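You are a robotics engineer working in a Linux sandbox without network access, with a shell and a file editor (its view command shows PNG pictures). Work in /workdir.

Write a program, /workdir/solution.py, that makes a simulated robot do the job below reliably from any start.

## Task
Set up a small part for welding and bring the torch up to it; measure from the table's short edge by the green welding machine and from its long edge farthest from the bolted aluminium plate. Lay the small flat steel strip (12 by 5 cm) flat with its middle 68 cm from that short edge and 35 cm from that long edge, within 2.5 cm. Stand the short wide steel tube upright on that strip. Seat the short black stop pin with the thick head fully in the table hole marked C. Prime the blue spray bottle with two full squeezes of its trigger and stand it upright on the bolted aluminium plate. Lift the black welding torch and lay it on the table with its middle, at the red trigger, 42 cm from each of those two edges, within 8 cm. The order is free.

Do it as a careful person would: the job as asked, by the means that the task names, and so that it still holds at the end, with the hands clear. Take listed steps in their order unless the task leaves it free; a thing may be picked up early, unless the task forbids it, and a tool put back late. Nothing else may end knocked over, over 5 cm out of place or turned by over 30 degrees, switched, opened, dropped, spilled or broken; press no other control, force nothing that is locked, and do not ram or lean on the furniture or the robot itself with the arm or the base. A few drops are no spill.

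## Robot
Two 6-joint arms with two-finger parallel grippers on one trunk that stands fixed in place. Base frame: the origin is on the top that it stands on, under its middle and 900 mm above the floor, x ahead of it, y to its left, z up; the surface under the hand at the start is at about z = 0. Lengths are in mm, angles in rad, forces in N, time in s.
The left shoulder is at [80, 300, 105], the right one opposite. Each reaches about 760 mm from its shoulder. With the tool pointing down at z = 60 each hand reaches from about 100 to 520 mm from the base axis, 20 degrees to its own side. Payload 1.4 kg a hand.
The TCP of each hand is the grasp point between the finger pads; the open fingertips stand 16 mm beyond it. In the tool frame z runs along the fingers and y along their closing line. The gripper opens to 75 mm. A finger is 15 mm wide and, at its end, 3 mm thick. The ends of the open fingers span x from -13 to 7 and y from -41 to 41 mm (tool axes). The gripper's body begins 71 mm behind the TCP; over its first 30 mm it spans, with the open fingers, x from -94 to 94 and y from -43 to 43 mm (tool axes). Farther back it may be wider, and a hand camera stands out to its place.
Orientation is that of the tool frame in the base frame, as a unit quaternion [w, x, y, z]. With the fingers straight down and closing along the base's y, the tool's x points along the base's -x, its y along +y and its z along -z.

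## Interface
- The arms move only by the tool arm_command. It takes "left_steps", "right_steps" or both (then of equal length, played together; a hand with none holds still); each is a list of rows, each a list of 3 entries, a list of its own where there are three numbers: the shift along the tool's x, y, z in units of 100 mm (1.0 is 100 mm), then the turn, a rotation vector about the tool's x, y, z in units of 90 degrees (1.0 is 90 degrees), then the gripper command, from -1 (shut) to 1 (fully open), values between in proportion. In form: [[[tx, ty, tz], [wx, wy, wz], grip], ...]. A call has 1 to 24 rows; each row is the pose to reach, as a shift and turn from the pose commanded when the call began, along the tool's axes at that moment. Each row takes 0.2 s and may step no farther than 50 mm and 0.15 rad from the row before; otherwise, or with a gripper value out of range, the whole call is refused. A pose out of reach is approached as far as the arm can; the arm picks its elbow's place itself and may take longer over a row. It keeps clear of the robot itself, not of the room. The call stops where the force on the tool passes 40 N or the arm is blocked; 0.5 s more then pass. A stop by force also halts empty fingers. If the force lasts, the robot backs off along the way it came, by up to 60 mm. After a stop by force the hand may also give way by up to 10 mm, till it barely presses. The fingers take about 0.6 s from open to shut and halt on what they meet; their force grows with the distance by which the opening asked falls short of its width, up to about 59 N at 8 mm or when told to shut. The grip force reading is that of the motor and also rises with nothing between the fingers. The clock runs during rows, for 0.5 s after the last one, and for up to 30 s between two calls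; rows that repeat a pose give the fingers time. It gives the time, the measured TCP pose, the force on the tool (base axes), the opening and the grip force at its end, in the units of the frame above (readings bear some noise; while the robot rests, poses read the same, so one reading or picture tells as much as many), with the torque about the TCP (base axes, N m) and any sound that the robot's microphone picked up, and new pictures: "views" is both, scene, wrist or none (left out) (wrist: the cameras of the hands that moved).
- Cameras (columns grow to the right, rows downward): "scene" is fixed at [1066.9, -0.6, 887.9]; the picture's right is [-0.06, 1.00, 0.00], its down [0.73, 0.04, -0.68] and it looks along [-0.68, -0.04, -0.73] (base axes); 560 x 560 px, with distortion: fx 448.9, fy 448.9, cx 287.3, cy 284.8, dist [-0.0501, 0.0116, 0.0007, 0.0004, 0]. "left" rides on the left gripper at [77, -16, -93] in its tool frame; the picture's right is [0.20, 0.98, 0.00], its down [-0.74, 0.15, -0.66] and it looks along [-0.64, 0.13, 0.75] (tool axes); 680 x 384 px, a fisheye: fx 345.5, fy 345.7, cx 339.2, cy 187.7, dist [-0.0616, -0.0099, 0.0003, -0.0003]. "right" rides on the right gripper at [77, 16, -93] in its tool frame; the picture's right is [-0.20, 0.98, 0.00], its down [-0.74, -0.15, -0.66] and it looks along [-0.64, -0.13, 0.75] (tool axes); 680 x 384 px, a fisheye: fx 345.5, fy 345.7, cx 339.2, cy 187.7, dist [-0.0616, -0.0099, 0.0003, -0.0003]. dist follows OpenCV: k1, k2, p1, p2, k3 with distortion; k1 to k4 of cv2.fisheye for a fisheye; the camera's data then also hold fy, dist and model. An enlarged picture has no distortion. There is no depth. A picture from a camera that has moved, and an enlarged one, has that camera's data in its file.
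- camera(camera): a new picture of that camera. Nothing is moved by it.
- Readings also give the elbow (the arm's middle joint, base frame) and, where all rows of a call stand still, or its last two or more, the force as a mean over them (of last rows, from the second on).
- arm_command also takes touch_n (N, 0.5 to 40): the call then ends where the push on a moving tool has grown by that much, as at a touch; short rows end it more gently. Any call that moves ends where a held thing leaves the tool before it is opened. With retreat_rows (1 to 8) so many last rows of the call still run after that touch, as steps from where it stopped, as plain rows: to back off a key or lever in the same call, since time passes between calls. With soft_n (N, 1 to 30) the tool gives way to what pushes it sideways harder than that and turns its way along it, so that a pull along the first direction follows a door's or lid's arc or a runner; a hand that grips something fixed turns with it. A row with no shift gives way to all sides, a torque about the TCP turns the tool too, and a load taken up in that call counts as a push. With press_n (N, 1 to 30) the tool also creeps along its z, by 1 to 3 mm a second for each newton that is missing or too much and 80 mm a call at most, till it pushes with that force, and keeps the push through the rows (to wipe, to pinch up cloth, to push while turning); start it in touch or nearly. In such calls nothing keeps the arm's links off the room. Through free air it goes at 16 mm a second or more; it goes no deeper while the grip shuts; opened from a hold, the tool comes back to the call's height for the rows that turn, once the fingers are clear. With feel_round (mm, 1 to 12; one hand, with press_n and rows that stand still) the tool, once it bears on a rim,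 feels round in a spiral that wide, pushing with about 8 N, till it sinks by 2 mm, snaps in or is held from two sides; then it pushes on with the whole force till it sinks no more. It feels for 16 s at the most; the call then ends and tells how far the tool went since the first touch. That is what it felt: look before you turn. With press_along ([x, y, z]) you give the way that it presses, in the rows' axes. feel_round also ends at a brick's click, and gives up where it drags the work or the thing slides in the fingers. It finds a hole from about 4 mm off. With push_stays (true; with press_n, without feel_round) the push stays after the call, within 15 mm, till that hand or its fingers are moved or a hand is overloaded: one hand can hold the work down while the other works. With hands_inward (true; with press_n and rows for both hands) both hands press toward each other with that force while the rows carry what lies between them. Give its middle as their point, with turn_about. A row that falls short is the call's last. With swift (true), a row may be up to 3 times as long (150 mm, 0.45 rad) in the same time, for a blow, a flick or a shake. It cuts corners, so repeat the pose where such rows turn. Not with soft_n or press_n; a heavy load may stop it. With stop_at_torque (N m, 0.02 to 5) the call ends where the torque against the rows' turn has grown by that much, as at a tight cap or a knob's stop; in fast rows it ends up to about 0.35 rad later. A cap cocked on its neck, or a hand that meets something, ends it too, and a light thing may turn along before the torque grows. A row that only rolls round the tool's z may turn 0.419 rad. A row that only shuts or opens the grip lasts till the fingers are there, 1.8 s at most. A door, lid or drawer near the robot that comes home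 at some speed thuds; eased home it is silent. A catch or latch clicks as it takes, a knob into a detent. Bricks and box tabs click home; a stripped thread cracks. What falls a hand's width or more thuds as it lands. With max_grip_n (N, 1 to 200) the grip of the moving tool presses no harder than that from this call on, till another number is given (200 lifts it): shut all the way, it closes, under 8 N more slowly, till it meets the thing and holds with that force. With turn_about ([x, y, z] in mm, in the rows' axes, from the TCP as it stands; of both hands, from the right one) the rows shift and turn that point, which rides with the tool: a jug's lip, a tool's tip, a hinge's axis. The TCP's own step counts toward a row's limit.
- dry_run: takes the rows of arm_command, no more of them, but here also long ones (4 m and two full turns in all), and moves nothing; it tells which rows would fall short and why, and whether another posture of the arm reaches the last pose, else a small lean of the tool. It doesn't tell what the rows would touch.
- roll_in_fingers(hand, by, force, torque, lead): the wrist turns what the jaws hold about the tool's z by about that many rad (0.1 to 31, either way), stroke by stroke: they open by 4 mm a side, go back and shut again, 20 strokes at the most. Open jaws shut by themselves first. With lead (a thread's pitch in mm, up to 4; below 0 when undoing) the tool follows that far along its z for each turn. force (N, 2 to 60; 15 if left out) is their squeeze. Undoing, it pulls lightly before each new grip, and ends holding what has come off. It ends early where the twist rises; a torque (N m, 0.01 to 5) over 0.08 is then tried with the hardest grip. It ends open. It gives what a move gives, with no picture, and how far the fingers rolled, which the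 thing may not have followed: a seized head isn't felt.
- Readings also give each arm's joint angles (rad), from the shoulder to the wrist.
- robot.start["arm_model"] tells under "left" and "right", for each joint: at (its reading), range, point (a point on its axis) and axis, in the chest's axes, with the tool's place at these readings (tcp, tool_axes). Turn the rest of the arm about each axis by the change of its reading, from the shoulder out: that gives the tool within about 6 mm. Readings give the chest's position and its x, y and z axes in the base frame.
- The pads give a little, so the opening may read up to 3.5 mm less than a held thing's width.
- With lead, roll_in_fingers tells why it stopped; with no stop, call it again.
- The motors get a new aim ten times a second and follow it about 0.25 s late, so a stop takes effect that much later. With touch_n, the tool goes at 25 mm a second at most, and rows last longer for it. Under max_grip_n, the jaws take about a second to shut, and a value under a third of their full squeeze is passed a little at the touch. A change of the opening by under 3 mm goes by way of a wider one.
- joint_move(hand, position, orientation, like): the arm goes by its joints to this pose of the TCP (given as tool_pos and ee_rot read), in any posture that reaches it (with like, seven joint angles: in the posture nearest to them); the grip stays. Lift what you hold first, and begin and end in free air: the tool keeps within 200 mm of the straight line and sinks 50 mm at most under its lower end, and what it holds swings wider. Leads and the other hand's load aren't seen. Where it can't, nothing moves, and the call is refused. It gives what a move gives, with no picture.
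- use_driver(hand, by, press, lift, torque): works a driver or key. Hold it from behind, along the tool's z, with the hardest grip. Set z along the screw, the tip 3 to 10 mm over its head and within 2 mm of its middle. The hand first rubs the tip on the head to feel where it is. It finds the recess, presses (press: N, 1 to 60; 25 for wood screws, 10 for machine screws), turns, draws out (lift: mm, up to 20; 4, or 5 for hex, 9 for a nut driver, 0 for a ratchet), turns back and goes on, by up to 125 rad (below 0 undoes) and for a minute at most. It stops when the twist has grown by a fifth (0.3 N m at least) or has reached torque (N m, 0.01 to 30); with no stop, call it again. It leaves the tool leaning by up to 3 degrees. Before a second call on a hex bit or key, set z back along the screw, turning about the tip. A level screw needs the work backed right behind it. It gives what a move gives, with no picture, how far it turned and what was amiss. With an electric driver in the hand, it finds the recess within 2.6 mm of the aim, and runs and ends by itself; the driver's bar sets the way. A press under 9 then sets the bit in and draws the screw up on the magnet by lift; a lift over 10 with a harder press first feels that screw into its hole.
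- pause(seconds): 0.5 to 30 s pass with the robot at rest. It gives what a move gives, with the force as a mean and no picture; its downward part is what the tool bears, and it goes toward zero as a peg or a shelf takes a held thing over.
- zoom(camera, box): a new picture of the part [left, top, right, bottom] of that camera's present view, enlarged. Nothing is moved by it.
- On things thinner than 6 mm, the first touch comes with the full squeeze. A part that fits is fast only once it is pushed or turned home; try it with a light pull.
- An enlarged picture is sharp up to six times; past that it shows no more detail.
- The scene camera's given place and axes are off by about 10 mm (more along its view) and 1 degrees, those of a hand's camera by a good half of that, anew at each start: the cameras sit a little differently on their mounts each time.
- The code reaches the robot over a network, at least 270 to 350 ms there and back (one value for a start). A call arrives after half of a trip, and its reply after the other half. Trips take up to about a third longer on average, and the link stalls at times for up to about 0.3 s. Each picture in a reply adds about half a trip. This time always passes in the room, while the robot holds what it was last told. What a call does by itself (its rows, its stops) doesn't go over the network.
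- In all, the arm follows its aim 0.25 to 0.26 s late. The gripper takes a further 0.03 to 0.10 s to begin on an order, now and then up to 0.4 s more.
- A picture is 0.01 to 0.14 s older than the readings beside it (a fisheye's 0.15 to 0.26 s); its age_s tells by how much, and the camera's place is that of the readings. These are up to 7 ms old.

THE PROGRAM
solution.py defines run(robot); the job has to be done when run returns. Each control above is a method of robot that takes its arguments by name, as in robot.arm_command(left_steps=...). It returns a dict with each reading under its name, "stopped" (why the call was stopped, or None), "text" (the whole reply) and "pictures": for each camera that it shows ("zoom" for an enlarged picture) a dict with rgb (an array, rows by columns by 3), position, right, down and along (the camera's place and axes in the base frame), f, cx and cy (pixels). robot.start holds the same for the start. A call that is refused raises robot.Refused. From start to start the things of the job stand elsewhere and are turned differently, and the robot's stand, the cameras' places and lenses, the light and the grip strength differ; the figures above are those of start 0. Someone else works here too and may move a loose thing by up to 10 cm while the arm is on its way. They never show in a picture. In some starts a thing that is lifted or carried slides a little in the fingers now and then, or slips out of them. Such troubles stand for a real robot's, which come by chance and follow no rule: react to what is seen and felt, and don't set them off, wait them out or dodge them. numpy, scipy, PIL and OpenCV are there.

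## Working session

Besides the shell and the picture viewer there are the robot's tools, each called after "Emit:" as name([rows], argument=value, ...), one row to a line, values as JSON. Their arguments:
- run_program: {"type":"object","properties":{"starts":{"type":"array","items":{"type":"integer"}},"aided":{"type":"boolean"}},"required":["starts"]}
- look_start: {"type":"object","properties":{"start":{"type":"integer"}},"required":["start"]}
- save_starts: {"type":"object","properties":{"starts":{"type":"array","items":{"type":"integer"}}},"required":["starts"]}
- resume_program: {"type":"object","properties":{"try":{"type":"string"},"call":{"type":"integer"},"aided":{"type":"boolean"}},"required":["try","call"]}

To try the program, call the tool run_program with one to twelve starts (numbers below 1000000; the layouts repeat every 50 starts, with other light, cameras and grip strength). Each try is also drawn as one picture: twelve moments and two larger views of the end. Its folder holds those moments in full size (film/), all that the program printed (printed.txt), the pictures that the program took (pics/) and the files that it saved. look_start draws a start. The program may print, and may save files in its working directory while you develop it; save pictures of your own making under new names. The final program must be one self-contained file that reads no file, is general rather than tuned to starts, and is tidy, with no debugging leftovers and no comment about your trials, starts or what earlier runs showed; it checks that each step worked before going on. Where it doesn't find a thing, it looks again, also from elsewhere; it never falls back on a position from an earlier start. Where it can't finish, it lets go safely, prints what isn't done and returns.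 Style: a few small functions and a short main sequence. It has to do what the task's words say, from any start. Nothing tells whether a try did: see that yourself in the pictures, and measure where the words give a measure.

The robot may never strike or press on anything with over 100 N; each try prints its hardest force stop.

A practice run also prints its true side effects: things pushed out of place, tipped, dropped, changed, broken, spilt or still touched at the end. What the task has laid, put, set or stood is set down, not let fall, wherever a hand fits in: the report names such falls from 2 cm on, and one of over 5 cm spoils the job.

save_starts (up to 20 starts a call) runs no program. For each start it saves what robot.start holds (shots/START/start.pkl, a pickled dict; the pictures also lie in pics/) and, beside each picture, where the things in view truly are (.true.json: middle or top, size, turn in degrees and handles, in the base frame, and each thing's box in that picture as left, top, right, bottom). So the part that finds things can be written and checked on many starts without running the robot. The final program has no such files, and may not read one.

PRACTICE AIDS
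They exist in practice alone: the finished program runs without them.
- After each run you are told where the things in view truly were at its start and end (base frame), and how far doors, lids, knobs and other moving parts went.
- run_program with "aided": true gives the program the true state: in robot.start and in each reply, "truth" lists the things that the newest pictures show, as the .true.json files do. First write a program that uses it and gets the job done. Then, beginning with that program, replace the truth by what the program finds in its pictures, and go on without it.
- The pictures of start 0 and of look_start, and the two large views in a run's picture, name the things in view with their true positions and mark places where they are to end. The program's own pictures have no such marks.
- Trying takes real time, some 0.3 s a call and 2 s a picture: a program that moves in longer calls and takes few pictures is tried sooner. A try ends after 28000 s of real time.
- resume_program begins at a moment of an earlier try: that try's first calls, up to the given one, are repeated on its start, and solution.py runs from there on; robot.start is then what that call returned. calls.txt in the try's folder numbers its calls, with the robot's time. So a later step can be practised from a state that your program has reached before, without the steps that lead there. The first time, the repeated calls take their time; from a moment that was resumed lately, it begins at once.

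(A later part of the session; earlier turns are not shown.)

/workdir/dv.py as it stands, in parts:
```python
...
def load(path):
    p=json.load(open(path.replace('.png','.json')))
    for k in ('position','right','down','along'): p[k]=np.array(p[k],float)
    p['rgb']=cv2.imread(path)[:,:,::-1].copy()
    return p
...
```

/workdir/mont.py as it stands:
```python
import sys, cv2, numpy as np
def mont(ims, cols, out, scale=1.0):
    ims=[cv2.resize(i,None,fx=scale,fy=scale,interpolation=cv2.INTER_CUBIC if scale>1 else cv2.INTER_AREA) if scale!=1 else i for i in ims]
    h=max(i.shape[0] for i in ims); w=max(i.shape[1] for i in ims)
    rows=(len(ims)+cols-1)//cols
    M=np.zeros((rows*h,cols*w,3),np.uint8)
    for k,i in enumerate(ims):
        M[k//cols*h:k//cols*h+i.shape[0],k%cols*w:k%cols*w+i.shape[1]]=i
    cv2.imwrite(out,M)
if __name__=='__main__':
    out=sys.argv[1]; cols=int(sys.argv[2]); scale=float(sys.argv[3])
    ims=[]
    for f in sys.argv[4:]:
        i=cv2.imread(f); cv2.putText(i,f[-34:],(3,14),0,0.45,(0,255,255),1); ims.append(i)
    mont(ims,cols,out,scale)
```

```bash
cd /workdir && cat src/a_geom.py src/b_grid.py src/c_kin.py
```

```text
"""Set up a small part for welding on a fixture table and bring the torch up to it.

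The grid of holes in the table is the common ruler: every picture is registered on it, which
gives the true place of the camera, and so of the fingers and of the things in view.
Lengths are in mm, angles in rad; a pose is a 4 x 4 matrix in the base frame.
"""
from copy import copy
from itertools import product

import cv2
import numpy as np
from numpy.linalg import inv
from scipy import ndimage
from scipy.optimize import least_squares
from scipy.spatial import ConvexHull
from scipy.spatial.transform import Rotation

PITCH, BIG_HOLE, SMALL_HOLE = 50.8, 8.0, 4.0


# ---------------------------------------------------------------- geometry

def turn(vector):
    vector = np.asarray(vector, float)
    return Rotation.from_rotvec(vector.reshape(-1, 3)).as_matrix().reshape(vector.shape + (3,))


def turn_of(matrix):
    return Rotation.from_matrix(matrix.reshape(-1, 3, 3)).as_rotvec().reshape(matrix.shape[:-1])


def pose(place=(0, 0, 0), axes=np.eye(3)):
    result = np.zeros(np.broadcast_shapes(np.shape(place)[:-1], np.shape(axes)[:-2]) + (4, 4))
    result[..., :3, :3], result[..., :3, 3], result[..., 3, 3] = axes, place, 1
    return result


def upright(x, y, z=0.0, yaw=0.0):
    return pose((x, y, z), turn((0, 0, yaw)))


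def yaw_of(frame):
    return np.arctan2(frame[1, 0], frame[0, 0])


def carry(frame, points):
    """Points of a frame, or of many frames, in the frame outside it."""
    points = np.asarray(points, float)
    origin = frame[..., :3, 3]
    return points @ frame[..., :3, :3].swapaxes(-1, -2) + (origin[..., None, :] if points.ndim > 1 else origin)


def nudged(frame, change):
    """The frame shifted by change[:3] and turned on the spot by change[3:], in outer axes."""
    change = np.asarray(change, float)
    return pose(frame[..., :3, 3] + change[..., :3], turn(change[..., 3:]) @ frame[..., :3, :3])


def raised(frame, height):
    return pose((0, 0, height)) @ frame


def gap(start, end):
    """The change that nudges start into end."""
    spin = end[..., :3, :3] @ start[..., :3, :3].swapaxes(-1, -2)
    return np.concatenate([end[..., :3, 3] - start[..., :3, 3], turn_of(spin)], -1)


def length(vectors):
    return np.linalg.norm(vectors, axis=-1)


def unit(vectors):
    return vectors / (length(vectors)[..., None] + 1e-12)


def at_height(points, z):
    points = np.asarray(points, float)
    return np.concatenate([points[..., :2], np.full(points.shape[:-1] + (1,), float(z))], -1)


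def circle(radius, count=24):
    angles = np.arange(count) * 2 * np.pi / count
    return radius * np.c_[np.cos(angles), np.sin(angles)]


def sample(image, pixels):
    """Bilinear samples of an image; NaN outside it."""
    flat = np.nan_to_num(pixels, nan=-9).astype(np.float32).reshape(-1, 2)
    rows = np.pad(flat, ((0, 1024 - len(flat) % 1024), (0, 0))).reshape(-1, 1024, 2)
    values = cv2.remap(image, rows, None, cv2.INTER_LINEAR, borderValue=(np.nan,) * 4)
    return values.reshape(-1, *image.shape[2:])[:len(flat)].reshape(pixels.shape[:-1] + image.shape[2:])


# ---------------------------------------------------------------- pictures

class View:
    """A picture with its lens and the pose of its camera."""

    def __init__(self, picture):
        self.whole = np.log(cv2.GaussianBlur(picture["rgb"].astype(np.float32), (0, 0), 0.7) + 12)
        self.log = self.whole.copy()
        self.table_colour = np.median(self.log.reshape(-1, 3), 0)
        axes = np.c_[picture["right"], picture["down"], picture["along"]]
        self.told = pose(picture["position"], Rotation.from_matrix(axes).as_matrix())
        self.pose = self.told
        self.focus = np.array([picture["f"], picture.get("fy", picture["f"])])
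        self.centre = np.array([picture["cx"], picture["cy"]])
        self.model, self.dist = picture.get("model"), picture.get("dist")

    def to_pixels(self, local):
        """Pixels of points that are given in the camera's axes."""
        x, y, z = np.moveaxis(local, -1, 0)
        k = self.dist
        if self.model == "fisheye":
            side = np.hypot(x, y) + 1e-9
            angle = np.arctan2(side, z)
            scale = angle * np.polyval([k[3], k[2], k[1], k[0], 1], angle ** 2) / side
            scale = np.where(angle < 1.1, scale, np.nan)
            return np.stack([x * scale, y * scale], -1) * self.focus + self.centre
        z = np.where(z > 0.5 * np.hypot(x, y), z, np.nan)
        a, b = x / z, y / z
        if self.model:
            r = a * a + b * b
            scale = np.polyval([k[4], k[1], k[0], 1], r)
            a, b = (a * scale + 2 * k[2] * a * b + k[3] * (r + 2 * a * a),
                    b * scale + 2 * k[3] * a * b + k[2] * (r + 2 * b * b))
        return np.stack([a, b], -1) * self.focus + self.centre

    def local(self, points):
        return (np.asarray(points, float) - self.pose[:3, 3]) @ self.pose[:3, :3]

    def project(self, points):
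        return self.to_pixels(self.local(points))

    def top_view(self, image, low, high, step=1.0, z=0.0):
        """The image laid on the plane at height z (indexed by x, then y), and the points of its cells."""
        xs, ys = np.arange(low[0], high[0], step), np.arange(low[1], high[1], step)
        points = at_height(np.stack(np.meshgrid(xs, ys, indexing="ij"), -1), z)
        return sample(image, self.project(points)), points

    def hide(self, centres, radii):
        """Leave out of the picture what these balls cover."""
        mask = np.zeros(self.log.shape[:2], np.uint8)
        sight = unit(centres - self.pose[:3, 3])
        across = unit(np.cross(sight, (0.31, 0.57, 0.76)))
        rims = circle(1, 12) @ np.stack([across, np.cross(sight, across)], 1) * radii[:, None, None]
        for rim in self.project(centres[:, None] + rims):
            rim = rim[np.isfinite(rim).all(1)]
            if len(rim) > 2:
                cv2.fillConvexPoly(mask, rim.round().astype(np.int32), 1)
        self.log[mask > 0] = np.nan


# ---------------------------------------------------------------- the grid of holes

def rim_response(flat, radius):
    """How well a dark disc of this radius (in cells) fits at each cell of a top view."""
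    along_x, along_y = (np.nan_to_num(g) for g in np.gradient(flat))
    weight = 1 / (np.hypot(along_x, along_y) + 0.06)
    reach = np.arange(-int(radius) - 3, int(radius) + 4)
    x, y = np.meshgrid(reach, reach, indexing="ij")
    distance = np.hypot(x, y) + 1e-6
    ring = np.exp(-0.5 * ((distance - radius) / 0.8) ** 2)
    ring /= ring.sum() * distance
    return (cv2.filter2D(along_x * weight, -1, (ring * x).astype(np.float32))
            + cv2.filter2D(along_y * weight, -1, (ring * y).astype(np.float32)))


def peaks_of(response, least, apart):
    """Cells (with fractions) of the local maxima."""
    peaks = (response == ndimage.maximum_filter(response, apart)) & (response > least)
    i, j = np.array(np.nonzero(peaks[1:-1, 1:-1])) + 1
    sides = (response[i - 1, j], response[i + 1, j]), (response[i, j - 1], response[i, j + 1])
    shifts = [0.5 * (a - b) / np.minimum(a + b - 2 * response[i, j], -1e-6) for a, b in sides]
    return np.c_[i + shifts[0], j + shifts[1]]


def find_holes(view):
    """Middles of the holes in view, by the view's present pose, and which of them are big."""
    eye, ahead = view.pose[:3, 3], view.pose[:3, 2]
    half = np.clip(2.4 * eye[2], 350, 800)
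    low = eye[:2] + ahead[:2] * eye[2] / max(-ahead[2], 0.6) - half
    flat, _ = view.top_view(view.log.mean(2), low, low + 2 * half)
    holes, big = [], []
    for radius in (BIG_HOLE, SMALL_HOLE):
        cells = peaks_of(rim_response(flat, radius), 0.2, 21)
        core, middle, rim, around = (sample(flat, (cells[:, None] + circle(r))[..., ::-1]) for r in (2, 6, 9, radius + 7))
        level = np.median(around, 1)
        depth = level - np.minimum(core.mean(1), middle.mean(1))
        alone = (depth > 0.12) & (level - around.min(1) < 0.55 * depth) & (level - rim.mean(1) < 0.55 * depth)
        wide = level - middle.mean(1) > 0.55 * depth
        near = np.linalg.norm(cells + low - eye[:2], axis=1) < 3.5 * eye[2]
        holes += list(cells[alone & near & (wide == (radius == BIG_HOLE))] + low)
        big += [radius == BIG_HOLE] * (len(holes) - len(big))
    return at_height(np.reshape(holes, (-1, 2)), 0), np.array(big, bool)


def on_table(eye, rays):
    return eye[:2] - rays[..., :2] * eye[2] / np.minimum(rays[..., 2:], -1e-3)


def grid_locks(view, holes, yaws, count=6):
    """Camera poses, near the present one, that put these holes on a square grid through the origin."""
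    eye = view.pose[:3, 3]
    reach = np.linalg.norm(holes - eye, axis=1)
    rays = holes[np.argsort(reach)[:70]] - eye
    tilts = np.radians(np.linspace(-1, 1, 15) * (8 if eye[2] < 600 else 3.5))
    turns = turn(np.array(list(product(tilts, tilts, yaws))))
    rays = rays @ turns.transpose(0, 2, 1)
    rises = np.array([-18, -12, -6, 0, 6, 12, 18])
    waves = [on_table(eye + (0, 0, rise), rays).astype(np.float32) * np.float32(2 * np.pi / PITCH) for rise in rises]
    sums = np.array([np.cos(wave).sum(1) + 1j * np.sin(wave).sum(1) for wave in waves])
    order = np.argsort(-np.abs(sums).sum(2), axis=None)[:count]
    return [pose(eye + (*(-np.angle(sums[r, t]) * PITCH / (2 * np.pi)), rises[r]), turns[t] @ view.pose[:3, :3])
            for r, t in zip(*np.unravel_index(order, sums.shape[:2]))]


def fit_to_holes(start, rays, slack):
    """Refine a camera pose on rays to holes (camera axes); gives the pose, the holes' nodes and which fit."""
    rays = rays / np.linalg.norm(rays, axis=1, keepdims=True)
    hits = on_table(start[:3, 3], rays @ start[:3, :3].T)
    nodes = at_height(np.round(hits / PITCH) * PITCH, 0)
    near = np.linalg.norm(hits - nodes[:, :2], axis=1) < slack

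    def misses(change):
        frame = nudged(start, change)
        to_nodes = nodes - frame[:3, 3]
        distance = np.linalg.norm(to_nodes, axis=1, keepdims=True)
        return (to_nodes / distance - rays @ frame[:3, :3].T) / (0.0015 + 0.25 / distance)

    fit = least_squares(lambda change: np.r_[misses(change)[near].ravel(), change[:3] / 30, change[3:] / 0.15],
                        np.zeros(6), loss="soft_l1" if slack > 5 else "cauchy", x_scale=[1, 1, 1, 0.004, 0.004, 0.004])
    return nudged(start, fit.x), nodes, np.linalg.norm(misses(fit.x), axis=1) < 1.5


def register(view, most_yaw=7.5, most_shift=36):
    """Correct the view's pose on a grid with a big hole at the origin; gives the holes matched, none if it fails."""
    guess, yaws = view.pose, np.radians(np.arange(-most_yaw, most_yaw + 0.1, 1.5))
    holes, big = find_holes(view)
    if len(holes) < 8:
        return holes[:0]
    rays = view.local(holes)
    fits = [fit_to_holes(fit_to_holes(lock, rays, 12)[0], rays, 5) for lock in grid_locks(view, holes, yaws)]
    view.pose = max(fits, key=lambda fit: fit[2].sum())[0]
    holes, big = find_holes(view)
    rays = view.local(holes)
    found, nodes, fitting = fit_to_holes(fit_to_holes(view.pose, rays, 5)[0], rays, 3)
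    odd = np.mean(np.r_[(np.round(nodes.sum(1) / PITCH) % 2 == big)[fitting], 0.5]) > 0.5
    shifts = [PITCH * np.array([i, j, 0]) for i, j in product(range(-2, 3), repeat=2) if (i + j) % 2 == odd]
    shift = min(shifts, key=lambda s: np.linalg.norm(found[:3, 3] + s - guess[:3, 3]))
    found[:3, 3] += shift
    good = fitting.sum() >= max(9, 0.4 * len(holes)) and length(gap(guess, found)[:3]) < most_shift
    view.pose = found if good else guess
    return nodes[fitting] + shift if good else holes[:0]


# ---------------------------------------------------------------- the robot's build

LINKS = np.array([(20, 0, 105), (0, 0, 264), (-60, 0, 245), (0, 0, 74), (0, 0, 0), (43.5, 0, 166.5)])
JOINT_AXES = np.eye(3)[[2, 1, 1, 1, 0, 2]]
JOINT_LOW = np.array([-2.5, -1.53, 0.04, -1.535, -1.535, -2.055])
JOINT_HIGH = np.array([2.5, 2.05, 3.05, 1.535, 1.535, 2.055])
WIDE_OPEN, FINGERTIP = 75.0, 16.0
# One finger as its camera sees it, with y counted outward from the pad.
FINGER_OUTLINE = np.array([(7, 18, -40), (7, 11.5, -25), (7, 6.3, -10), (7, 4.8, 0), (7, 3.3, 8), (7, 2.2, 13.5),
                           (4.5, 2.6, 16), (-3.5, 0.5, 16), (-8, 0, 8), (-15, 0, 0), (-22.1, 0, -10), (-30.2, 0, -22)])
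# Slices of one finger: z, the x of its slanted edge, its thickness.
FINGER_SLICES = [(14.5, -6, 3), (8, -12, 3.6), (0, -19, 5), (-10, -28, 7), (-22, -40, 12), (-36, -58, 18), (-52, -97, 27)]


def links(joints):
    """Poses of the arm's links from its foot out, for one or many sets of joint angles; the last is the tool's."""
    spins = turn(JOINT_AXES * np.asarray(joints)[..., None])
    frames = pose((spins @ LINKS[..., None])[..., 0], spins)
    for k in range(1, 6):
        frames[..., k, :, :] = frames[..., k - 1, :, :] @ frames[..., k, :, :]
    return frames


def joints_for(tool):
    """Joint angles that reach a tool pose (given from the arm's foot) with the elbow up."""
    x, y, z = np.moveaxis(carry(tool, -LINKS[5]), -1, 0)
    swing = np.arctan2(y, x)
    axes = turn(-swing[..., None] * JOINT_AXES[0]) @ tool[..., :3, :3]
    pitch = np.arctan2(axes[..., 0, 2], axes[..., 2, 2]) % (2 * np.pi)
    bend = -np.arcsin(np.clip(axes[..., 1, 2], -1, 1))
    roll = np.arctan2(axes[..., 1, 0], axes[..., 1, 1])
    out = np.hypot(x, y) - LINKS[0, 0] - LINKS[3, 2] * np.sin(pitch)
    up = z - LINKS[0, 2] - LINKS[3, 2] * np.cos(pitch)
    upper, fore = length(LINKS[1:3])
    cosine = np.clip((out ** 2 + up ** 2 - upper ** 2 - fore ** 2) / (2 * upper * fore), -1, 1)
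    fold = np.arccos(cosine)
    shoulder = np.arctan2(out, up) - np.arctan2(fore * np.sin(fold), upper + fore * cosine)
    elbow = fold - np.arctan2(LINKS[2, 0], LINKS[2, 2])
    return np.stack([swing, shoulder, elbow, pitch - shoulder - elbow, bend, roll], -1)


def joint_room(joints):
    """How far the joints are from their ends, and the elbow from being stretched."""
    return np.minimum(np.minimum(joints - JOINT_LOW, JOINT_HIGH - joints).min(-1), joints[..., 2] - 0.5)


def gravity_torques(frames, load):
    """Rough torques (N m) about the joints that bear the weight of the hand and of its load (kg)."""
    tool = frames[..., 5, :, :]
    torques = np.zeros(frames.shape[:-2])
    for mass, place in ((1.0, carry(tool, (-43, 0, -110))), (load, tool[..., :3, 3])):
        for k in range(1, 5):
            moment = np.cross(place - frames[..., k - 1, :3, 3], (0, 0, -0.00981 * mass))
            torques[..., k] += (moment * (frames[..., k, :3, :3] @ JOINT_AXES[k])).sum(-1)
    return torques


def tool_axes(heading, lean=0.0):
    """Fingers down and closing across the heading, then leaned so that they point along it."""
    return turn((0, 0, heading)) @ turn((0, np.pi - lean, 0))


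def hand_balls(side, opening):
    """Balls (x, y, z, radius) in the tool frame that fill the fingers, the gripper and its camera."""
    balls = [(78, -16 * side, -94, 22), (45, -10 * side, -104, 14), (15, -5 * side, -112, 14)]
    balls += [(-43.5, 0, z, 33) for z in (-105, -135, -165)] + [(-84, 0, -95, 18)]
    balls += [(x, y, -74, 15) for x in (-82, -57, -31, -6) for y in (-33, -11, 11, 33)]
    for (z, edge, thick), sign in product(FINGER_SLICES, (-1, 1)):
        xs = np.linspace(edge + thick / 2, 7 - thick / 2, 2 + int((7 - edge - thick) / max(thick, 8)))
        balls += [(x, sign * (opening + thick) / 2, z, thick / 2) for x in xs]
    return np.array(balls, float)


def arm_balls(frames):
    """Balls that fill the wrist and the forearm, for one or many postures."""
    wrist = carry(frames[..., 3, :, :], [(-70, 0, 0), (-45, 0, 25), (0, 0, -74)])
    forearm = carry(frames[..., 2, :, :], [(0, 0, -60), (0, 0, -120), (0, 0, -180)])
    return np.concatenate([wrist, forearm], -2), np.array([40, 34, 44, 34, 34, 34])


def to_segment(points, start, end):
    along = (end - start)[..., None, :]
    points = points - start[..., None, :]
    share = np.clip((points * along).sum(-1) / (along ** 2).sum(-1), 0, 1)
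    return length(points - share[..., None] * along)
```

```bash
cd /workdir && cat src/d_things.py src/e_see.py; cat dv.py t_over.py
```

```text
# ---------------------------------------------------------------- the things

# Weights on log R, G, B that make a thing stand out from the table.
DARK, BLUE, STEEL, RED, ORANGE, PALE = np.array(
    [(-0.33, -0.33, -0.33), (-1, 0.2, 0.8), (-1.6, -0.3, 1.6), (1, -1, 0), (1, 0, -1), (0, 0, 0)], np.float32)
FLAT = np.eye(6)[[0, 1, 5]]


def lathe(*rings, power=2.0):
    """Points of a body of rings, each (z, radius) or (z, half length, half width)."""
    ring = circle(1, 28)
    ring = np.sign(ring) * np.abs(ring) ** (2 / power)
    return np.concatenate([at_height(ring * radii, z) for z, *radii in rings])


def slab(profile, width):
    """Points of a prism across y with this (x, z) profile."""
    return np.array([(x, y, z) for x, z in profile for y in (-width / 2, width / 2)], float)


def block(x0, x1, width, z0, z1):
    return slab(product((x0, x1), (z0, z1)), width)


def laid(points, z, x=0.0, y=0.0, yaw=0.0):
    """Points of a body along z, laid along x at this height."""
    return carry(upright(x, y, z, yaw) @ pose(axes=turn((0, np.pi / 2, 0))), points)


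class Thing:
    """A body of convex parts, each with its colour cue, and where it is believed to be."""

    def __init__(self, name, parts, probes=(), period=2 * np.pi, mass=0.0, lying=()):
        self.name, self.parts, self.period, self.mass = name, parts, period, mass
        self.probes = probes
        self.rests = [np.eye(4), *lying]
        self.points = np.concatenate([points for points, _ in parts])
        self.faces = [np.unique(ConvexHull(points).equations.round(4), axis=0) for points, _ in parts]
        self.middle = (self.points.min(0) + self.points.max(0)) / 2
        self.radius = length(self.points - self.middle).max()
        self.pose = None

    def distance(self, points, frame=None):
        """Distance of points from the body; a lower bound where it is large."""
        local = carry(inv(self.pose if frame is None else frame), points.reshape(-1, 3))
        result = length(local - self.middle) - self.radius
        near = result < 80
        if near.any():
            close = local[near]
            result[near] = np.min([(close @ f[:, :3].T + f[:, 3]).max(1) for f in self.faces], 0)
        return result.reshape(points.shape[:-1])

    def place(self):
        return carry(self.pose, self.middle)

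    def stands(self):
        return self.pose[2, 2] > 0.9


def make_things():
    on_side = turn((0, np.pi / 2, 0))
    strip = Thing("strip", [(block(-60, 60, 50, 0, 6), STEEL)],
                  [(STEEL, list(product((-50, -25, 0, 25, 50), (-16, 0, 16), (5,))))], np.pi, 0.28)
    tube = Thing("tube", [(lathe((0, 19), (30, 19)), DARK)],
                 [(DARK, lathe((10, 12), (25, 12))[::5])], 0, 0.07, [pose((-15, 0, 19), on_side)])
    pin = Thing("pin", [(lathe((21, 11.5), (22, 12.3), (62.5, 12.3), (64, 11)), DARK),
                        (lathe((0, 6.5), (1.5, 7.6), (21, 7.6)), DARK)],
                [(DARK, np.r_[lathe((30, 7), (55, 7))[::7], [(0, 0, 10), (0, 0, 20), (0, 0, 40)]])], 0, 0.19,
                [pose((-40, 0, 12.3), on_side)])
    bottle = Thing("bottle", [
        (lathe((0, 38, 23), (5, 41, 26), (72, 41, 26), (88, 38.5, 24.5), (100, 33, 21.5), power=2.6), BLUE),
        (lathe((100, 33, 21.5), (120, 22, 16.5), (135, 15, 14), power=2.2), BLUE),
        (lathe((135, 13.7), (194, 13.3)), BLUE),
        (lathe((164, 16.3), (183, 16.3)), BLUE),
        (slab([(-32, 211), (-25, 221), (42, 224.5), (44, 205), (10, 194), (-16, 192.5)], 23), PALE),
        (slab([(-38, 185), (-32, 211), (-16, 192.5), (-32, 182)], 23), PALE),
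        (block(44, 58, 16, 208, 223), BLUE),
        (slab([(31, 201), (40, 203), (47, 176), (40, 178)], 14), BLUE),
        (slab([(47, 176), (40, 178), (38, 157), (44, 157)], 14), BLUE)],
        [(BLUE, [(x, 0, 85) for x in (-32, -16, 0, 16, 32)] + [(0, 0, z) for z in (10, 110, 130, 150, 175)]
          + [(-32, 0, 10), (32, 0, 10), (51, 0, 215), (42, 0, 165), (41, 0, 185)])],
        mass=0.5, lying=[pose((-70, 0, 26), on_side @ turn((0, 0, s * np.pi / 2))) for s in (-1, 1)])
    torch = Thing("torch", [
        (laid(lathe((-52, 17), (0, 16.5), (62, 14), (94, 13)), 17), DARK),
        (laid(lathe((-110, 12), (-52, 14.5)), 17), DARK),
        (np.array([(x, y, z) for x, y in ((34, 17), (34, 27), (84, 22), (84, 12)) for z in (11, 23)], float), RED),
        (laid(lathe((0, 12), (45, 12), (68, 8)), 17, 198, 31, 0.8), ORANGE)],
        [(DARK, [(x, 0, 20) for x in range(-90, 91, 30)]), (RED, [(45, 22, 20), (70, 19, 20)]),
         (ORANGE, [(212, 46, 20), (230, 64, 20)])], mass=0.6)
    pendant = Thing("pendant", [(block(-66, 66, 155, 0, 60), DARK)],
                    [(DARK, list(product((-55, 0, 55), (-65, 0, 65), (10, 50))))], np.pi)
    return {thing.name: thing for thing in (strip, tube, pin, bottle, torch, pendant)}


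# ---------------------------------------------------------------- finding things in pictures

def seen_from(eye, points):
    """A flat projection that suits these points, and the indices of their outline in it."""
    ahead = unit(points.mean(0) - eye)
    across = unit(np.cross(ahead, (0.31, 0.57, 0.76)))
    basis = np.c_[across, np.cross(ahead, across)]

    def flatten(others):
        return 100 * (others - eye) @ basis / np.maximum((others - eye) @ ahead, 1)[:, None]

    return flatten, ConvexHull(flatten(points)).vertices


def outline(view, thing, frame):
    """Points on the thing's outline (its own axes), the way the outline runs there, and their colour cues."""
    eye = carry(inv(frame), view.pose[:3, 3])
    hulls = [seen_from(eye, points) for points, _ in thing.parts]
    found = []
    for k, ((points, cue), (_, order)) in enumerate(zip(thing.parts, hulls)):
        sides = np.roll(points[order], -1, 0) - points[order]
        ends = np.cumsum(length(sides))
        marks = np.arange(1.0, ends[-1], np.clip(ends[-1] / 70, 2, 5))
        side = np.searchsorted(ends, marks)
        spots = points[order][side] + sides[side] - unit(sides[side]) * (ends[side] - marks)[:, None]
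        shown = np.ones(len(spots), bool)
        for (others, _), (flatten, corners) in list(zip(thing.parts, hulls))[:k] + list(zip(thing.parts, hulls))[k + 1:]:
            polygon = flatten(others[corners]).astype(np.float32)
            shown &= np.array([cv2.pointPolygonTest(polygon, spot, True) < -0.3 for spot in flatten(spots).tolist()])
        found.append(np.c_[spots, unit(sides[side]), np.tile(cue, (len(spots), 1))][shown])
    return np.split(np.concatenate(found), 3, axis=1)


def edge_normals(view, points, ways):
    """Pixels of outline points and the outward normals there."""
    pixels = view.project(points)
    along = unit(view.project(points + 0.1 * ways) - pixels)
    return pixels, np.c_[along[:, 1], -along[:, 0]]


def nearest_edges(image, pixels, normals, cues, reach):
    """For each outline pixel: how far out the best edge lies, and its strength (NaN where it is hidden)."""
    steps = np.linspace(-reach, reach, 2 * int(2 * reach) + 1)
    spots = pixels[:, None] + normals[:, None] * steps[:, None]
    slopes = sample(image, spots - normals[:, None]) - sample(image, spots + normals[:, None])
    strength = np.where(cues.any(1)[:, None], (slopes * cues[:, None]).sum(2), length(slopes) * 0.58)
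    weighted = np.nan_to_num(strength) * np.exp(-0.5 * (steps / reach) ** 2)
    best = np.clip(weighted.argmax(1), 1, len(steps) - 2)
    rows = np.arange(len(best))
    before, peak, after = (np.nan_to_num(strength[rows, best + k]) for k in (-1, 0, 1))
    fraction = np.clip(0.5 * (before - after) / np.minimum(before + after - 2 * peak, -1e-6), -1, 1)
    return steps[best] + fraction * (steps[1] - steps[0]), np.where(np.isnan(strength).any(1), np.nan, peak)


def trace(view, thing, frame, reach):
    """The outline's points with the edges found within reach (mm) of them: pixels, normals, weights, offsets (mm)."""
    points, ways, cues = outline(view, thing, frame)
    pixels, normals = edge_normals(view, carry(frame, points), ways @ frame[:3, :3].T)
    scale = view.focus[0] / np.median(length(view.local(carry(frame, points))))
    offsets, strengths = nearest_edges(view.log, pixels, normals, cues, max(reach * scale, 2))
    shown = np.isfinite(strengths)
    weights = np.clip((strengths[shown] - 0.03) / 0.12, 0, 1)
    return points[shown], (pixels + normals * offsets[:, None])[shown], normals[shown], weights, offsets[shown] / scale


def fit_outline(thing, frame, views, free=FLAT, reaches=(8, 5, 3, 2)):
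    """Move the frame along the free directions until the thing's outline lies on edges in the views."""
    start, amounts = frame, np.zeros(len(free))
    spread = np.where(free[:, :3].any(1), 15, 0.15)
    for reach in reaches:
        traces = [trace(view, thing, frame, reach) for view in views]

        def misses(trial):
            moved = nudged(start, trial * spread @ free)
            return np.concatenate([np.nan_to_num(((view.project(carry(moved, points)) - edges) * normals).sum(1)) * weights
                                   for view, (points, edges, normals, weights, _) in zip(views, traces)] + [trial])

        amounts = least_squares(misses, amounts, loss="cauchy", f_scale=reach / 2, max_nfev=12).x
        frame = nudged(start, amounts * spread @ free)
    return frame


def support(thing, frame, views):
    """The share of the thing's visible outline that lies on an edge of its colour."""
    traces = [trace(view, thing, frame, 3) for view in views]
    hits = np.concatenate([weights * np.exp(-0.5 * (offsets / 1.3) ** 2) for *_, weights, offsets in traces])
    return hits.sum() / (len(hits) + 8)


def likely_places(thing, views, low, high, rests, count, step=4.0):
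    """Poses within a rectangle of the table at which the thing's colours show in the views."""
    border = int((thing.radius + 70) / step)
    layers = {}

    def shifted(view, cue, point):
        key = id(view), tuple(cue), round(point[2] / 5)
        if key not in layers:
            image = np.clip(view.log @ cue - view.table_colour @ cue, -0.2, 1.0)
            layers[key] = view.top_view(image, low - border * step, high + border * step, step, 5 * key[2])[0]
        i, j = np.clip(np.round(point[:2] / step).astype(int), 1 - border, border - 1)
        return layers[key][border + i:i - border, border + j:j - border]

    found = []
    for rest in rests:
        period = thing.period if rest[2, 2] > 0.9 else 2 * np.pi
        for yaw in np.arange(0, max(period, 0.1), np.pi / 18 if thing.radius > 50 else np.pi / 9):
            frame = upright(0, 0, 0, yaw) @ rest
            score = np.mean([probe_score(shifted, views, cue, carry(frame, points)) for cue, points in thing.probes], 0)
            for cell in peaks_of(score, 0.05, 7):
                found.append((score[tuple(cell.round().astype(int))], upright(*(low + cell * step)) @ frame))
    chosen = []
    for _, frame in sorted(found, key=lambda entry: -entry[0]):
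        if len(chosen) < count and all(differs(thing, frame, other) > 14 for other in chosen):
            chosen.append(frame)
    return chosen


def probe_score(shifted, views, cue, points):
    """Map of how much more the colour cue shows at these points than round about them."""
    spread = (points[:, :2] @ circle(1, 12).T).argmax(0)
    around = at_height(points[spread, :2] + circle(20, 12), 0)
    inside = np.array([[shifted(view, cue, point) for point in points] for view in views])
    outside = np.array([[shifted(view, cue, point) for point in around] for view in views])
    level = np.sort(np.nan_to_num(outside, nan=0.1), 1)[:, 7:8]
    return np.nansum(inside - level, (0, 1)) / np.maximum(np.isfinite(inside).sum((0, 1)), 0.7 * inside[..., 0, 0].size)


def differs(thing, one, other):
    """How far (mm) the thing's surface lies apart in two poses."""
    return thing.distance(carry(one, thing.points), other).max()


def search(thing, views, low, high, rests, count=5):
    """The best-supported pose of the thing within a rectangle, and its support."""
    best = None, 0.0
    for guess in likely_places(thing, views, np.asarray(low, float), np.asarray(high, float), rests, count):
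        frame = fit_outline(thing, guess, views)
        best = max(best, (frame, support(thing, frame, views)), key=lambda entry: entry[1])
    return best


def finger_outline(opening):
    """Points along the outlines of both fingers, and the way that the outline runs there."""
    sides = np.diff(FINGER_OUTLINE, axis=0)
    points = (FINGER_OUTLINE[:-1, None] + sides[:, None] * np.linspace(0.1, 0.9, 4)[:, None]).reshape(-1, 3)
    points, ways = points + (0, opening / 2, 0), unit(np.repeat(sides, 4, 0))
    return np.r_[points, points * (1, -1, 1)], np.r_[-ways, ways * (1, -1, 1)]


def fit_mount(views, told):
    """The camera's true pose on the hand, from the outlines of the open fingers in its pictures."""
    lens = copy(views[0])
    image = np.mean([view.whole for view in views], 0)
    points, ways = finger_outline(WIDE_OPEN)
    lens.pose = told
    _, normals = edge_normals(lens, points, ways)
    shifts = np.array(list(product(np.arange(-24, 24.1, 1.5), repeat=3)))
    pixels = lens.project(points[::3] - shifts[:, None])
    grey = image.mean(2)
    contrast = sample(grey, pixels + 3 * normals[::3]) - sample(grey, pixels - 3 * normals[::3])
    change = np.r_[shifts[np.clip(np.nan_to_num(contrast), -0.3, 0.4).sum(1).argmax()], 0, 0, 0]
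    spread = np.array([7, 7, 7, 0.006, 0.006, 0.006])
    for reach in (5, 3, 2, 2):
        lens.pose = nudged(told, change)
        pixels, normals = edge_normals(lens, points, ways)
        offsets, strengths = nearest_edges(image, pixels, normals, np.tile(DARK, (len(points), 1)), reach)

        def misses(trial):
            lens.pose = nudged(told, trial)
            return np.r_[(((lens.project(points) - pixels) * normals).sum(1) - offsets) * (strengths > 0.06), trial / spread]

        change = least_squares(misses, change, loss="soft_l1", x_scale=spread).x
    return nudged(told, change), np.mean((strengths > 0.06) & (np.abs(offsets) < 1))
import json, cv2, numpy as np, pickle
def load(path):
    p=json.load(open(path.replace('.png','.json')))
    for k in ('position','right','down','along'): p[k]=np.array(p[k],float)
    p['rgb']=cv2.imread(path)[:,:,::-1].copy()
    return p
def project(p,X):
    d=np.asarray(X,float)-p['position']
    x,y,z=d@p['right'],d@p['down'],d@p['along']
    m=p.get('model')
    if m=='fisheye':
        r=np.hypot(x,y)+1e-9; th=np.arctan2(r,z); k=p['dist']; t2=th*th
        s=th*(1+t2*(k[0]+t2*(k[1]+t2*(k[2]+t2*k[3]))))/r
        s=np.where(th<1.45,s,np.nan)
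        a,b=x*s,y*s
    else:
        z=np.where(z>1,z,np.nan)
        a,b=x/z,y/z
        if m=='radial':
            k=p['dist']; r2=a*a+b*b; g=1+r2*(k[0]+r2*(k[1]+r2*k[4]))
            a,b=a*g+2*k[2]*a*b+k[3]*(r2+2*a*a), b*g+k[2]*(r2+2*b*b)+2*k[3]*a*b
    return np.stack([p['cx']+p['f']*a,p['cy']+p.get('fy',p['f'])*b],-1)
def ortho(p,x0,x1,y0,y1,res=1.0,z=0):
    xs=np.arange(x1,x0,-res); ys=np.arange(y1,y0,-res)
    G=np.stack(np.meshgrid(xs,ys,indexing='ij')+(np.full((len(xs),len(ys)),z),),-1)
    uv=np.nan_to_num(project(p,G),nan=-10).astype(np.float32)
    return cv2.remap(p['rgb'],uv[...,0],uv[...,1],cv2.INTER_LINEAR)
def save(n,rgb): cv2.imwrite('/workdir/viz/'+n+'.png',np.ascontiguousarray(rgb[:,:,::-1]))
def truth(s):
    return {t['name']:t for t in json.load(open(f'/workdir/shots/{s}/pics/000_scene.true.json'))['things']}
import pickle,glob
exec(''.join(open(f'src/{n}.py').read() for n in ('a_geom','b_grid','c_kin','d_things','e_see')))
np.set_printoptions(precision=2,suppress=True,linewidth=200)
log=pickle.load(open('runs/008_start0/log.pkl','rb'))
G=upright(331.8,-187.4)
def reg(v):
    v.pose=inv(G)@v.told; m=register(v); v.pose=G@v.pose; return len(m)
T=make_things(); Z=[]
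for e in log:
    v=View(e['pic']); reg(v); zs=[v]; v.rgb=e['pic']['rgb']
    for z in e['zooms']:
        w=View(z); w.pose=v.pose; w.rgb=z['rgb']; zs.append(w)
    Z.append(zs)
def draw(v,th,F,k=1):
    im=cv2.resize(np.uint8(255*(v.rgb/255)**.7),None,fx=k,fy=k,interpolation=cv2.INTER_CUBIC); p,w,c=outline(v,th,F); px,nr=edge_normals(v,carry(F,p),w@F[:3,:3].T)
    for a,n in zip(px,nr):
        if np.isfinite(a+n).all(): a=(a+.5)*k-.5; cv2.line(im,tuple((a*16).astype(int).tolist()),tuple(((a+n*3)*16).astype(int).tolist()),(0,255,0),1,cv2.LINE_AA,4)
    return im[:,:,::-1]
ims=[]
F=fit_outline(T['bottle'],upright(430,-209,0,np.pi/2),[Z[0][2],Z[1][2]]); print(F[:3,3],np.degrees(yaw_of(F)),support(T['bottle'],F,[Z[0][2],Z[1][2]]))
ims+=[draw(Z[0][2],T['bottle'],F),draw(Z[1][2],T['bottle'],F)]
F=fit_outline(T['torch'],upright(458,141,0,np.radians(-107)),[Z[3][0]]); print(F[:3,3],np.degrees(yaw_of(F)),support(T['torch'],F,[Z[3][0]]))
ims+=[draw(Z[3][0],T['torch'],F,2)[:680,100:780]]
F=fit_outline(T['pin'],upright(232,2),[Z[2][0]]); print(F[:3,3],support(T['pin'],F,[Z[2][0]])); ims+=[draw(Z[2][1],T['pin'],F)]
F=fit_outline(T['tube'],upright(179,-205),[Z[2][2]]); print(F[:3,3],support(T['tube'],F,[Z[2][2]])); ims+=[draw(Z[2][2],T['tube'],F)]
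F=fit_outline(T['pendant'],upright(228,-375,0,.03),[Z[2][0]]); print(F[:3,3],support(T['pendant'],F,[Z[2][0]])); ims+=[draw(Z[2][0],T['pendant'],F,2)[:680,400:1080]]
from mont import mont
mont(ims,3,'viz/a.png',.8)
```

View /workdir/start0/pics/000_scene.png

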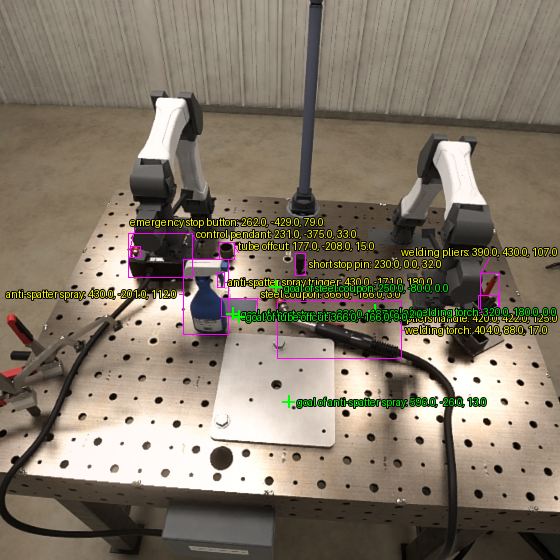

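```bash
cd /workdir && cat src/x_exp.py; cat t_reg.py; cat t_finger.py | head -50; cat t_model.py; ls start0/pics shots/1 shots/1/pics; python3 -c "
import pickle
s=pickle.load(open('shots/1/start.pkl','rb')); print(s.keys()); print({k:(v.keys()) for k,v in s['pictures'].items()})
import json; print(open('shots/1/pics/000_scene.true.json').read()[:3000])"
```

```text
import pickle
np.set_printoptions(precision=1,suppress=True,linewidth=200)
class H:
    def __init__(s,robot,name):
        s.robot=robot; s.name=name; s.side=1 if name=='left' else -1; s.take(robot.start); s.grip=1; s.cmd=s.read.copy()
    def take(s,r):
        s.r=r; w,x,y,z=r[s.name+'_ee_rot']
        s.read=pose(r[s.name+'_tool_pos'],Rotation.from_quat([x,y,z,w]).as_matrix())
        q=np.array(r[s.name+'_joint angles']); s.q=np.array([-s.side*q[0],q[1],q[3],q[4],-s.side*(q[5]-np.pi/2),-s.side*q[6]])
    def play(s,poses,**kw):
        for k in range(0,len(poses),24):
            rel=[np.linalg.inv(s.cmd)@p for p in poses[k:k+24]]
            rows=[[(p[:3,3]/100).tolist(),(turn_of(p[:3,:3])/(np.pi/2)).tolist(),s.grip] for p in rel]
            r=s.robot.arm_command(**{s.name+'_steps':rows},**kw); s.take(r); s.cmd=poses[k:k+24][-1]
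            if r['stopped'] or any('out of reach' in k for k in r): print(r['text'])
    def goto(s,T,step=35,**kw):
        a=joints_for(s.side,s.cmd); b=joints_for(s.side,T)
        assert joint_room(b)>0,b
        n=1
        while True:
            P=[links(s.side,a+(b-a)*t)[-1] for t in np.linspace(0,1,n+1)]
            g=np.array([gap(p,q) for p,q in zip(P,P[1:])])
            if np.linalg.norm(g[:,:3],axis=1).max()<step and np.linalg.norm(g[:,3:],axis=1).max()<0.13*step/35: break
            n+=1
        s.play(P[1:],**kw)
    def err(s):
        g=gap(s.cmd,s.read); return np.r_[g[:3],np.degrees(g[3:])]
def zoom_at(robot,v,X,h):
    u=v.project(X); k=v.focus[0]/v.local(X)[2]*h
    return robot.zoom(camera='scene',box=[int(u[0]-k),int(u[1]-k),int(u[0]+k),int(u[1]+k)])['pictures']['zoom']
def run(robot):
    L=H(robot,'left'); R=H(robot,'right'); log=[]
    def shot(h,targets):
        h.play([h.cmd]*3,views='wrist'); p=h.r['pictures'][h.name]; v=View(p); Z=[]
        for X,half in targets:
            u=v.project(X); k=345/np.linalg.norm(v.local(X))*half
            Z.append(robot.zoom(camera=h.name,box=[int(max(0,u[0]-k)),int(max(0,u[1]-k)),int(min(680,u[0]+k)),int(min(384,u[1]+k))])['pictures']['zoom'])
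        log.append(dict(name=h.name,read=h.read,pic=p,zooms=Z)); pickle.dump(log,open('log.pkl','wb'))
    R.goto(pose((270,-290,200),tool_axes(0,0.6)))
    R.goto(pose((300,-215,160),tool_axes(0.1,0.75))); shot(R,[((430,-201,185),80),((430,-201,110),130)])
    R.goto(pose((260,-290,200),tool_axes(0,0.6)))
    L.goto(pose((380,150,160),tool_axes(-0.6,0.5)))
    L.goto(pose((420,-20,160),tool_axes(-1.5,0.75))); shot(L,[((430,-201,185),80),((430,-201,110),130)])
    L.goto(pose((330,120,150),tool_axes(-0.6,0.4)))
    L.goto(pose((270,90,80),tool_axes(-1.8,0.2))); shot(L,[((230,0,32),45),((177,-208,15),45)])
    L.goto(pose((330,120,140),tool_axes(0,0))); shot(L,[((410,90,17),120)])
import pickle,time,sys
from dv import truth, save
exec(open('src/a_geom.py').read()+open('src/b_grid.py').read())
np.set_printoptions(precision=1,suppress=True,linewidth=200)
ims=[]
for s in range(30):
    st=pickle.load(open(f'shots/{s}/start.pkl','rb'))
    dy=truth(s)['welding table']['top'][1]+10
    G=upright(331.8,-187.4+dy)
    line='%2d'%s
    for c in ('scene','left','right'):
        v=View(st['pictures'][c]); v.pose=np.linalg.inv(G)@v.told
        t=time.time(); m=register(v); v.pose=G@v.pose
        g=gap(v.told,v.pose)
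        line+=' | %3d %5.1f %5.1f %5.1f  %4.1f %4.1f %4.1f'%(len(m),*g[:3],*np.degrees(g[3:]))
        if False:
            im=st['pictures'][c]['rgb'].copy()
            for n in carry(G,m):
                px=v.project(n+at_height(circle(8 if np.allclose(nearest_nodes((n-G[:3,3])[None],True)[0],(n-G[:3,3])[:2]) else 4),0))
                if np.isfinite(px).all(): cv2.polylines(im,[(px*16).astype(np.int32)],True,(0,255,0),1,cv2.LINE_AA,4)
            ims.append(im[:,:,::-1])
    print(line,'%.1fs'%(time.time()-t))
from mont import mont

import pickle,glob
exec(open('src/a_geom.py').read())
np.set_printoptions(precision=2,suppress=True,linewidth=200)
def readpose(r,n):
    w,x,y,z=r[n+'_ee_rot']; return pose(r[n+'_tool_pos'],Rotation.from_quat([x,y,z,w]).as_matrix())
ZO=np.array([-40,-25,-10,0,8,13.5]); ZI=np.array([14,8,0,-10,-22.])
shape0=np.r_[18.65,12.08,6.54,5.02,3.49,2.25,-3,-7.77,-14.79,-21.74,-29.89]
def poly(shape,w):
    o=np.c_[np.full(6,7.),w/2+shape[:6],ZO]; i=np.c_[shape[6:],np.full(5,w/2),ZI]
    tip=np.array([[4.5,w/2+2.6,16],[-3.5,w/2+.5,16]])
    c=np.r_[o,tip,i]
    t=(np.arange(4)+.5)/4
    pts=(c[:-1,None]+(c[1:]-c[:-1])[:,None]*t[:,None]).reshape(-1,3); tan=np.repeat(c[1:]-c[:-1],4,0)
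    return np.r_[pts,pts*(1,-1,1)],np.r_[tan,-tan*(1,-1,1)]
def edges(v,px,nr,reach):
    steps=np.arange(-reach-.5,reach+.6,.5)
    prof=sample(v.log,px[:,None]+nr[:,None]*steps[:,None]).mean(2)
    return np.nan_to_num(prof[:,2:]-prof[:,:-2]),steps[1:-1]
def pn(v,M,pts,tan):
    f=lambda p:v.to_pixels((p-M[:3,3])@M[:3,:3])
    px=f(pts); d=f(pts+tan*.01)-px; d/=np.linalg.norm(d,axis=1,keepdims=True)
    return px,np.c_[d[:,1],-d[:,0]]*-1
from itertools import product
D=[]
for s in range(30):
    st=pickle.load(open(f'shots/{s}/start.pkl','rb'))
    for n in ('left','right'):
        v=View(st['pictures'][n]); M=np.linalg.inv(readpose(st,n))@v.told
        pts,tan=poly(shape0,75); px,nr=pn(v,M,pts,tan)
        sh=np.array(list(product(np.arange(-15,15.1,1.5),repeat=3)))
        P=v.to_pixels((pts[None,::2]-M[:3,3]-sh[:,None])@M[:3,:3]); g=v.log.mean(2)
        sc=np.nanmean(np.clip(sample(g,P+3*nr[::2])-sample(g,P-3*nr[::2]),-.3,.5),1)
        D.append(dict(v=v,M=M,c=np.r_[sh[sc.argmax()],0,0,0],sc=sc.max(),s=s,n=n))
shape=shape0.astype(float)
for reach in (4,3,2,2,2,2,1.5,1.5):
    pts,tan=poly(shape,75)
    for d in D:
        px,nr=pn(d['v'],nudged(d['M'],d['c']),pts,tan); S,t=edges(d['v'],px,nr,reach)
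        k=S.argmax(1); d['t']=px+nr*t[k][:,None]; d['nr']=nr; d['w']=(S.max(1)>.05)*1.
    def r1(d,c,pts):
        M=nudged(d['M'],c); return ((d['v'].to_pixels((pts-M[:3,3])@M[:3,:3])-d['t'])*d['nr']).sum(1)*d['w']/.7
    for it in range(3):
        pts,_=poly(shape,75)
        for d in D: d['c']=least_squares(lambda c:np.r_[r1(d,c,pts),c[:3]/4,c[3:]/.006],d['c'],loss='soft_l1',x_scale=[1,1,1,.01,.01,.01]).x
        shape=least_squares(lambda sh:np.concatenate([r1(d,d['c'],poly(sh,75)[0]) for d in D]),shape,loss='soft_l1').x
    C=np.array([d['c'] for d in D]); C[:,3:]=np.degrees(C[:,3:])
    print(shape,'L',C[::2].mean(0),'R',C[1::2].mean(0),C.std(0))
R=np.array([r1(d,d['c'],poly(shape,75)[0]) for d in D]); print(np.median(R,0).reshape(2,-1,4).mean(2),np.median(np.abs(R))); print(np.c_[C[:12],[np.mean(np.abs(r)[d["w"]>0]) for r,d in zip(R,D)][:12]]); print(np.array([d["sc"] for d in D]))
ims=[]
for d in D[2:8]:
import pickle,glob
from dv import truth, save, load
exec(open('src/a_geom.py').read()+open('src/b_grid.py').read()+open('src/c_kin.py').read())
np.set_printoptions(precision=2,suppress=True,linewidth=200)
st=pickle.load(open('shots/1/start.pkl','rb'))
def readpose(r,n):
    w,x,y,z=r[n+'_ee_rot']; return pose(r[n+'_tool_pos'],Rotation.from_quat([x,y,z,w]).as_matrix())
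M=np.linalg.inv(readpose(st,'left'))@View(st['pictures']['left']).told
G=upright(331.8,-237.4)
def reg(v):
    v.pose=np.linalg.inv(G)@v.told; m=register(v); v.pose=G@v.pose; return len(m)
data=[]
for w in sorted(glob.glob('runs/007_start1/pics/*left.png')):
    v=View(load(w)); n=reg(v)
    if n: data.append((joints_for(1,v.told@np.linalg.inv(M)),v.pose))
def sag(q):
    F=links(1,q); pts=[(F[0][:3,3]+F[1][:3,3])/2,(F[1][:3,3]+F[2][:3,3])/2,F[3][:3,3],carry(F[5],(-43,0,-100))]; m=[1.4,1.0,0.8,0.8]
    t=np.zeros(6)
    for j in range(1,5):
        ax=F[j][:3,:3]@JOINT_AXES[j]; o=F[j-1][:3,3]
        t[j]=sum(mm*9.81*np.cross(p-o,(0,0,-1))@ax/1000 for p,mm in list(zip(pts,m))[j-1:])
    return t
for name,sig in [('off+mount',np.r_[[.05]*6,[5]*3,[.01]*3,[1e-6]*6,[1e-6]*3]),('off+mount+sag',np.r_[[.05]*6,[5]*3,[.01]*3,[.01]*6,[1e-6]*3]),('free mount',np.r_[[.05]*6,[15]*3,[.06]*3,[1e-6]*6,[1e-6]*3]),('free mount+sag',np.r_[[.05]*6,[15]*3,[.06]*3,[.01]*6,[1e-6]*3]),('all',np.r_[[.05]*6,[15]*3,[.06]*3,[.01]*6,[5]*3])]:
    def res(u):
        p=u*sig; out=[]
        for q,C in data:
            T=pose(p[18:21])@links(1,q+p[:6]+p[12:18]*sag(q))[-1]@nudged(M,p[6:12]); g=gap(T,C); out.append(np.r_[g[:3],np.degrees(g[3:])*4])
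        return np.r_[np.ravel(out),u]
    f=least_squares(res,np.zeros(21)); p=f.x*sig; R=f.fun[:-21].reshape(-1,6)
    print(name,'rms',R.std(0)/[1,1,1,4,4,4],'\n off',np.degrees(p[:6]),'mount',p[6:9],np.degrees(p[9:12]),'sag',np.degrees(p[12:18]),p[18:])
print(R/[1,1,1,4,4,4])
shots/1:
pics
start.pkl

shots/1/pics:
000_left.json
000_left.png
000_left.true.json
000_right.json
000_right.png
000_right.true.json
000_scene.json
000_scene.png
000_scene.true.json

start0/pics:
000_left.json
000_left.png
000_right.json
000_right.png
000_scene.json
000_scene.png
dict_keys(['stopped', 'text', 't', 'left_tool_pos', 'left_ee_rot', 'left_contact_force', 'left_wrist_torque', 'left_opening', 'left_grip_force', 'left_joint angles', 'left_elbow', 'right_tool_pos', 'right_ee_rot', 'right_contact_force', 'right_wrist_torque', 'right_opening', 'right_grip_force', 'right_joint angles', 'right_elbow', 'chest position', 'chest axes', 'pictures', 'arm_model'])
{'scene': dict_keys(['position', 'right', 'down', 'along', 'f', 'cx', 'cy', 'fy', 'dist', 'model', 'age_s', 'rgb']), 'right': dict_keys(['position', 'right', 'down', 'along', 'f', 'cx', 'cy', 'fy', 'dist', 'model', 'age_s', 'rgb']), 'left': dict_keys(['position', 'right', 'down', 'along', 'f', 'cx', 'cy', 'fy', 'dist', 'model', 'age_s', 'rgb'])}
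{"time_s": 0.0, "things": [{"name": "welding torch", "centre": [404.0, 38.0, 17.0], "size": [212.0, 34.0, 301.0], "yaw": 118.0, "tilt": 90, "foot_top_z": [0.0, 34.0], "handles": [[450.0, 79.0, 17.0]], "box": [242, 340, 385, 397]}, {"name": "welding table", "top": [300.0, -60.0, 0.0], "size": [1120.0, 280.0], "yaw": -90.0}, {"name": "short stop pin", "centre": [230.0, -50.0, 32.0], "size": [25.0, 25.0, 64.0], "yaw": -90.0, "tilt": 0, "foot_top_z": [0.0, 64.0], "box": [263, 286, 274, 312]}, {"name": "fixture hole marked C", "top": [332.0, -237.0, -22.0], "size": [16.0, 16.0], "yaw": -90.0}, {"name": "steel coupon", "centre": [343.0, -212.0, 3.0], "size": [50.0, 120.0, 6.0], "yaw": 0.0, "tilt": 0, "foot_top_z": [0.0, 6.0], "box": [164, 333, 221, 352]}, {"name": "tube offcut", "centre": [151.0, -193.0, 15.0], "size": [38.0, 38.0, 30.0], "yaw": 2.0, "tilt": 0, "foot_top_z": [0.0, 30.0], "box": [203, 273, 220, 292]}, {"name": "anti-spatter spray", "centre": [394.0, -356.0, 112.0], "size": [99.0, 52.0, 225.0], "yaw": 156.0, "tilt": 0, "foot_top_z": [0.0, 225.0], "box": [86, 268, 141, 368]}, {"name": "anti-spatter spray trigger", "centre": [422.0, -369.0, 180.0], "handles": [[428.0, -371.0, 175.0]], "moves": "turns", "axis": [0.4, 0.92, 0.0], "pivot": [418.0, -367.0, 203.0], "now": -0.0, "shut_open": [0.0, 20.0], "box": [94, 297, 103, 316]}, {"name": "aluminium adapter plate", "top": [596.0, -76.0, 13.0], "size": [180.0, 170.0], "yaw": -90.0}, {"name": "pliers handle", "centre": [420.0, 372.0, 125.0], "moves": "turns", "axis": [0.23, 0.97, 0.0], "pivot": [397.0, 378.0, 79.0], "now": 0.1, "shut_open": [0.0, 24.0], "box": [472, 312, 484, 336]}, {"name": "welding pliers", "centre": [390.0, 380.0, 107.0], "size": [46.0, 12.0, 185.0], "yaw": -13.0, "tilt": 10, "foot_top_z": [12.0, 202.0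], "box": [473, 289, 487, 327]}, {"name": "torch nozzle", "centre": [337.0, -103.0, 17.0], "size": [24.0, 24.0, 55.0], "yaw": 118.0, "tilt": 90, "foot_top_z": [5.0, 29.0], "box": [234, 326, 250, 346]}, {"name": "steel tool stand", "centre": [403.0, 391.0, 59.0], "size": [107.0, 106.0, 117.0], "yaw": -58.0, "tilt": 0, "foot_top_z": [0.0, 117.0], "box": [438, 315, 511, 393]}, {"name": "pendant power switch", "centre": [262.0, -364.0, 64.0], "handles": [[262.0, -365.0, 67.0]], "moves": "turns", "axis": [1.0, 0.03, 0.0], "pivot": [262.0, -364.0, 62.0], "now": 12.0, "shut_open": [-12.0, 12.0], "box": [123, 292, 133, 299]}, {"name": "torch trigger", "centre": [414.0, 41.0, 17.0], "handles": [[413.0, 56.0, 17.0]], "moves": "turns", "axis": [0.0, 0.0, -1.0], "pivot": [411.0, 20.0, 17.0], "now": -0.0, "shut_open": [0.0, 9.0], "box": [297, 358, 320, 365]}, {"name": "voltage trim knob", "centre": [222.0, -364.0, 71.0], "handles": [[222.0, -364.0, 75.0]], "moves": "turns", "axis": [0.0, 0.0, -1.0], "pivot": [222.0, -364.0, 60.0], "now": -0.0, "shut_open": [-90.0, 90.0], "box": [127, 277, 135, 288]}]}
```

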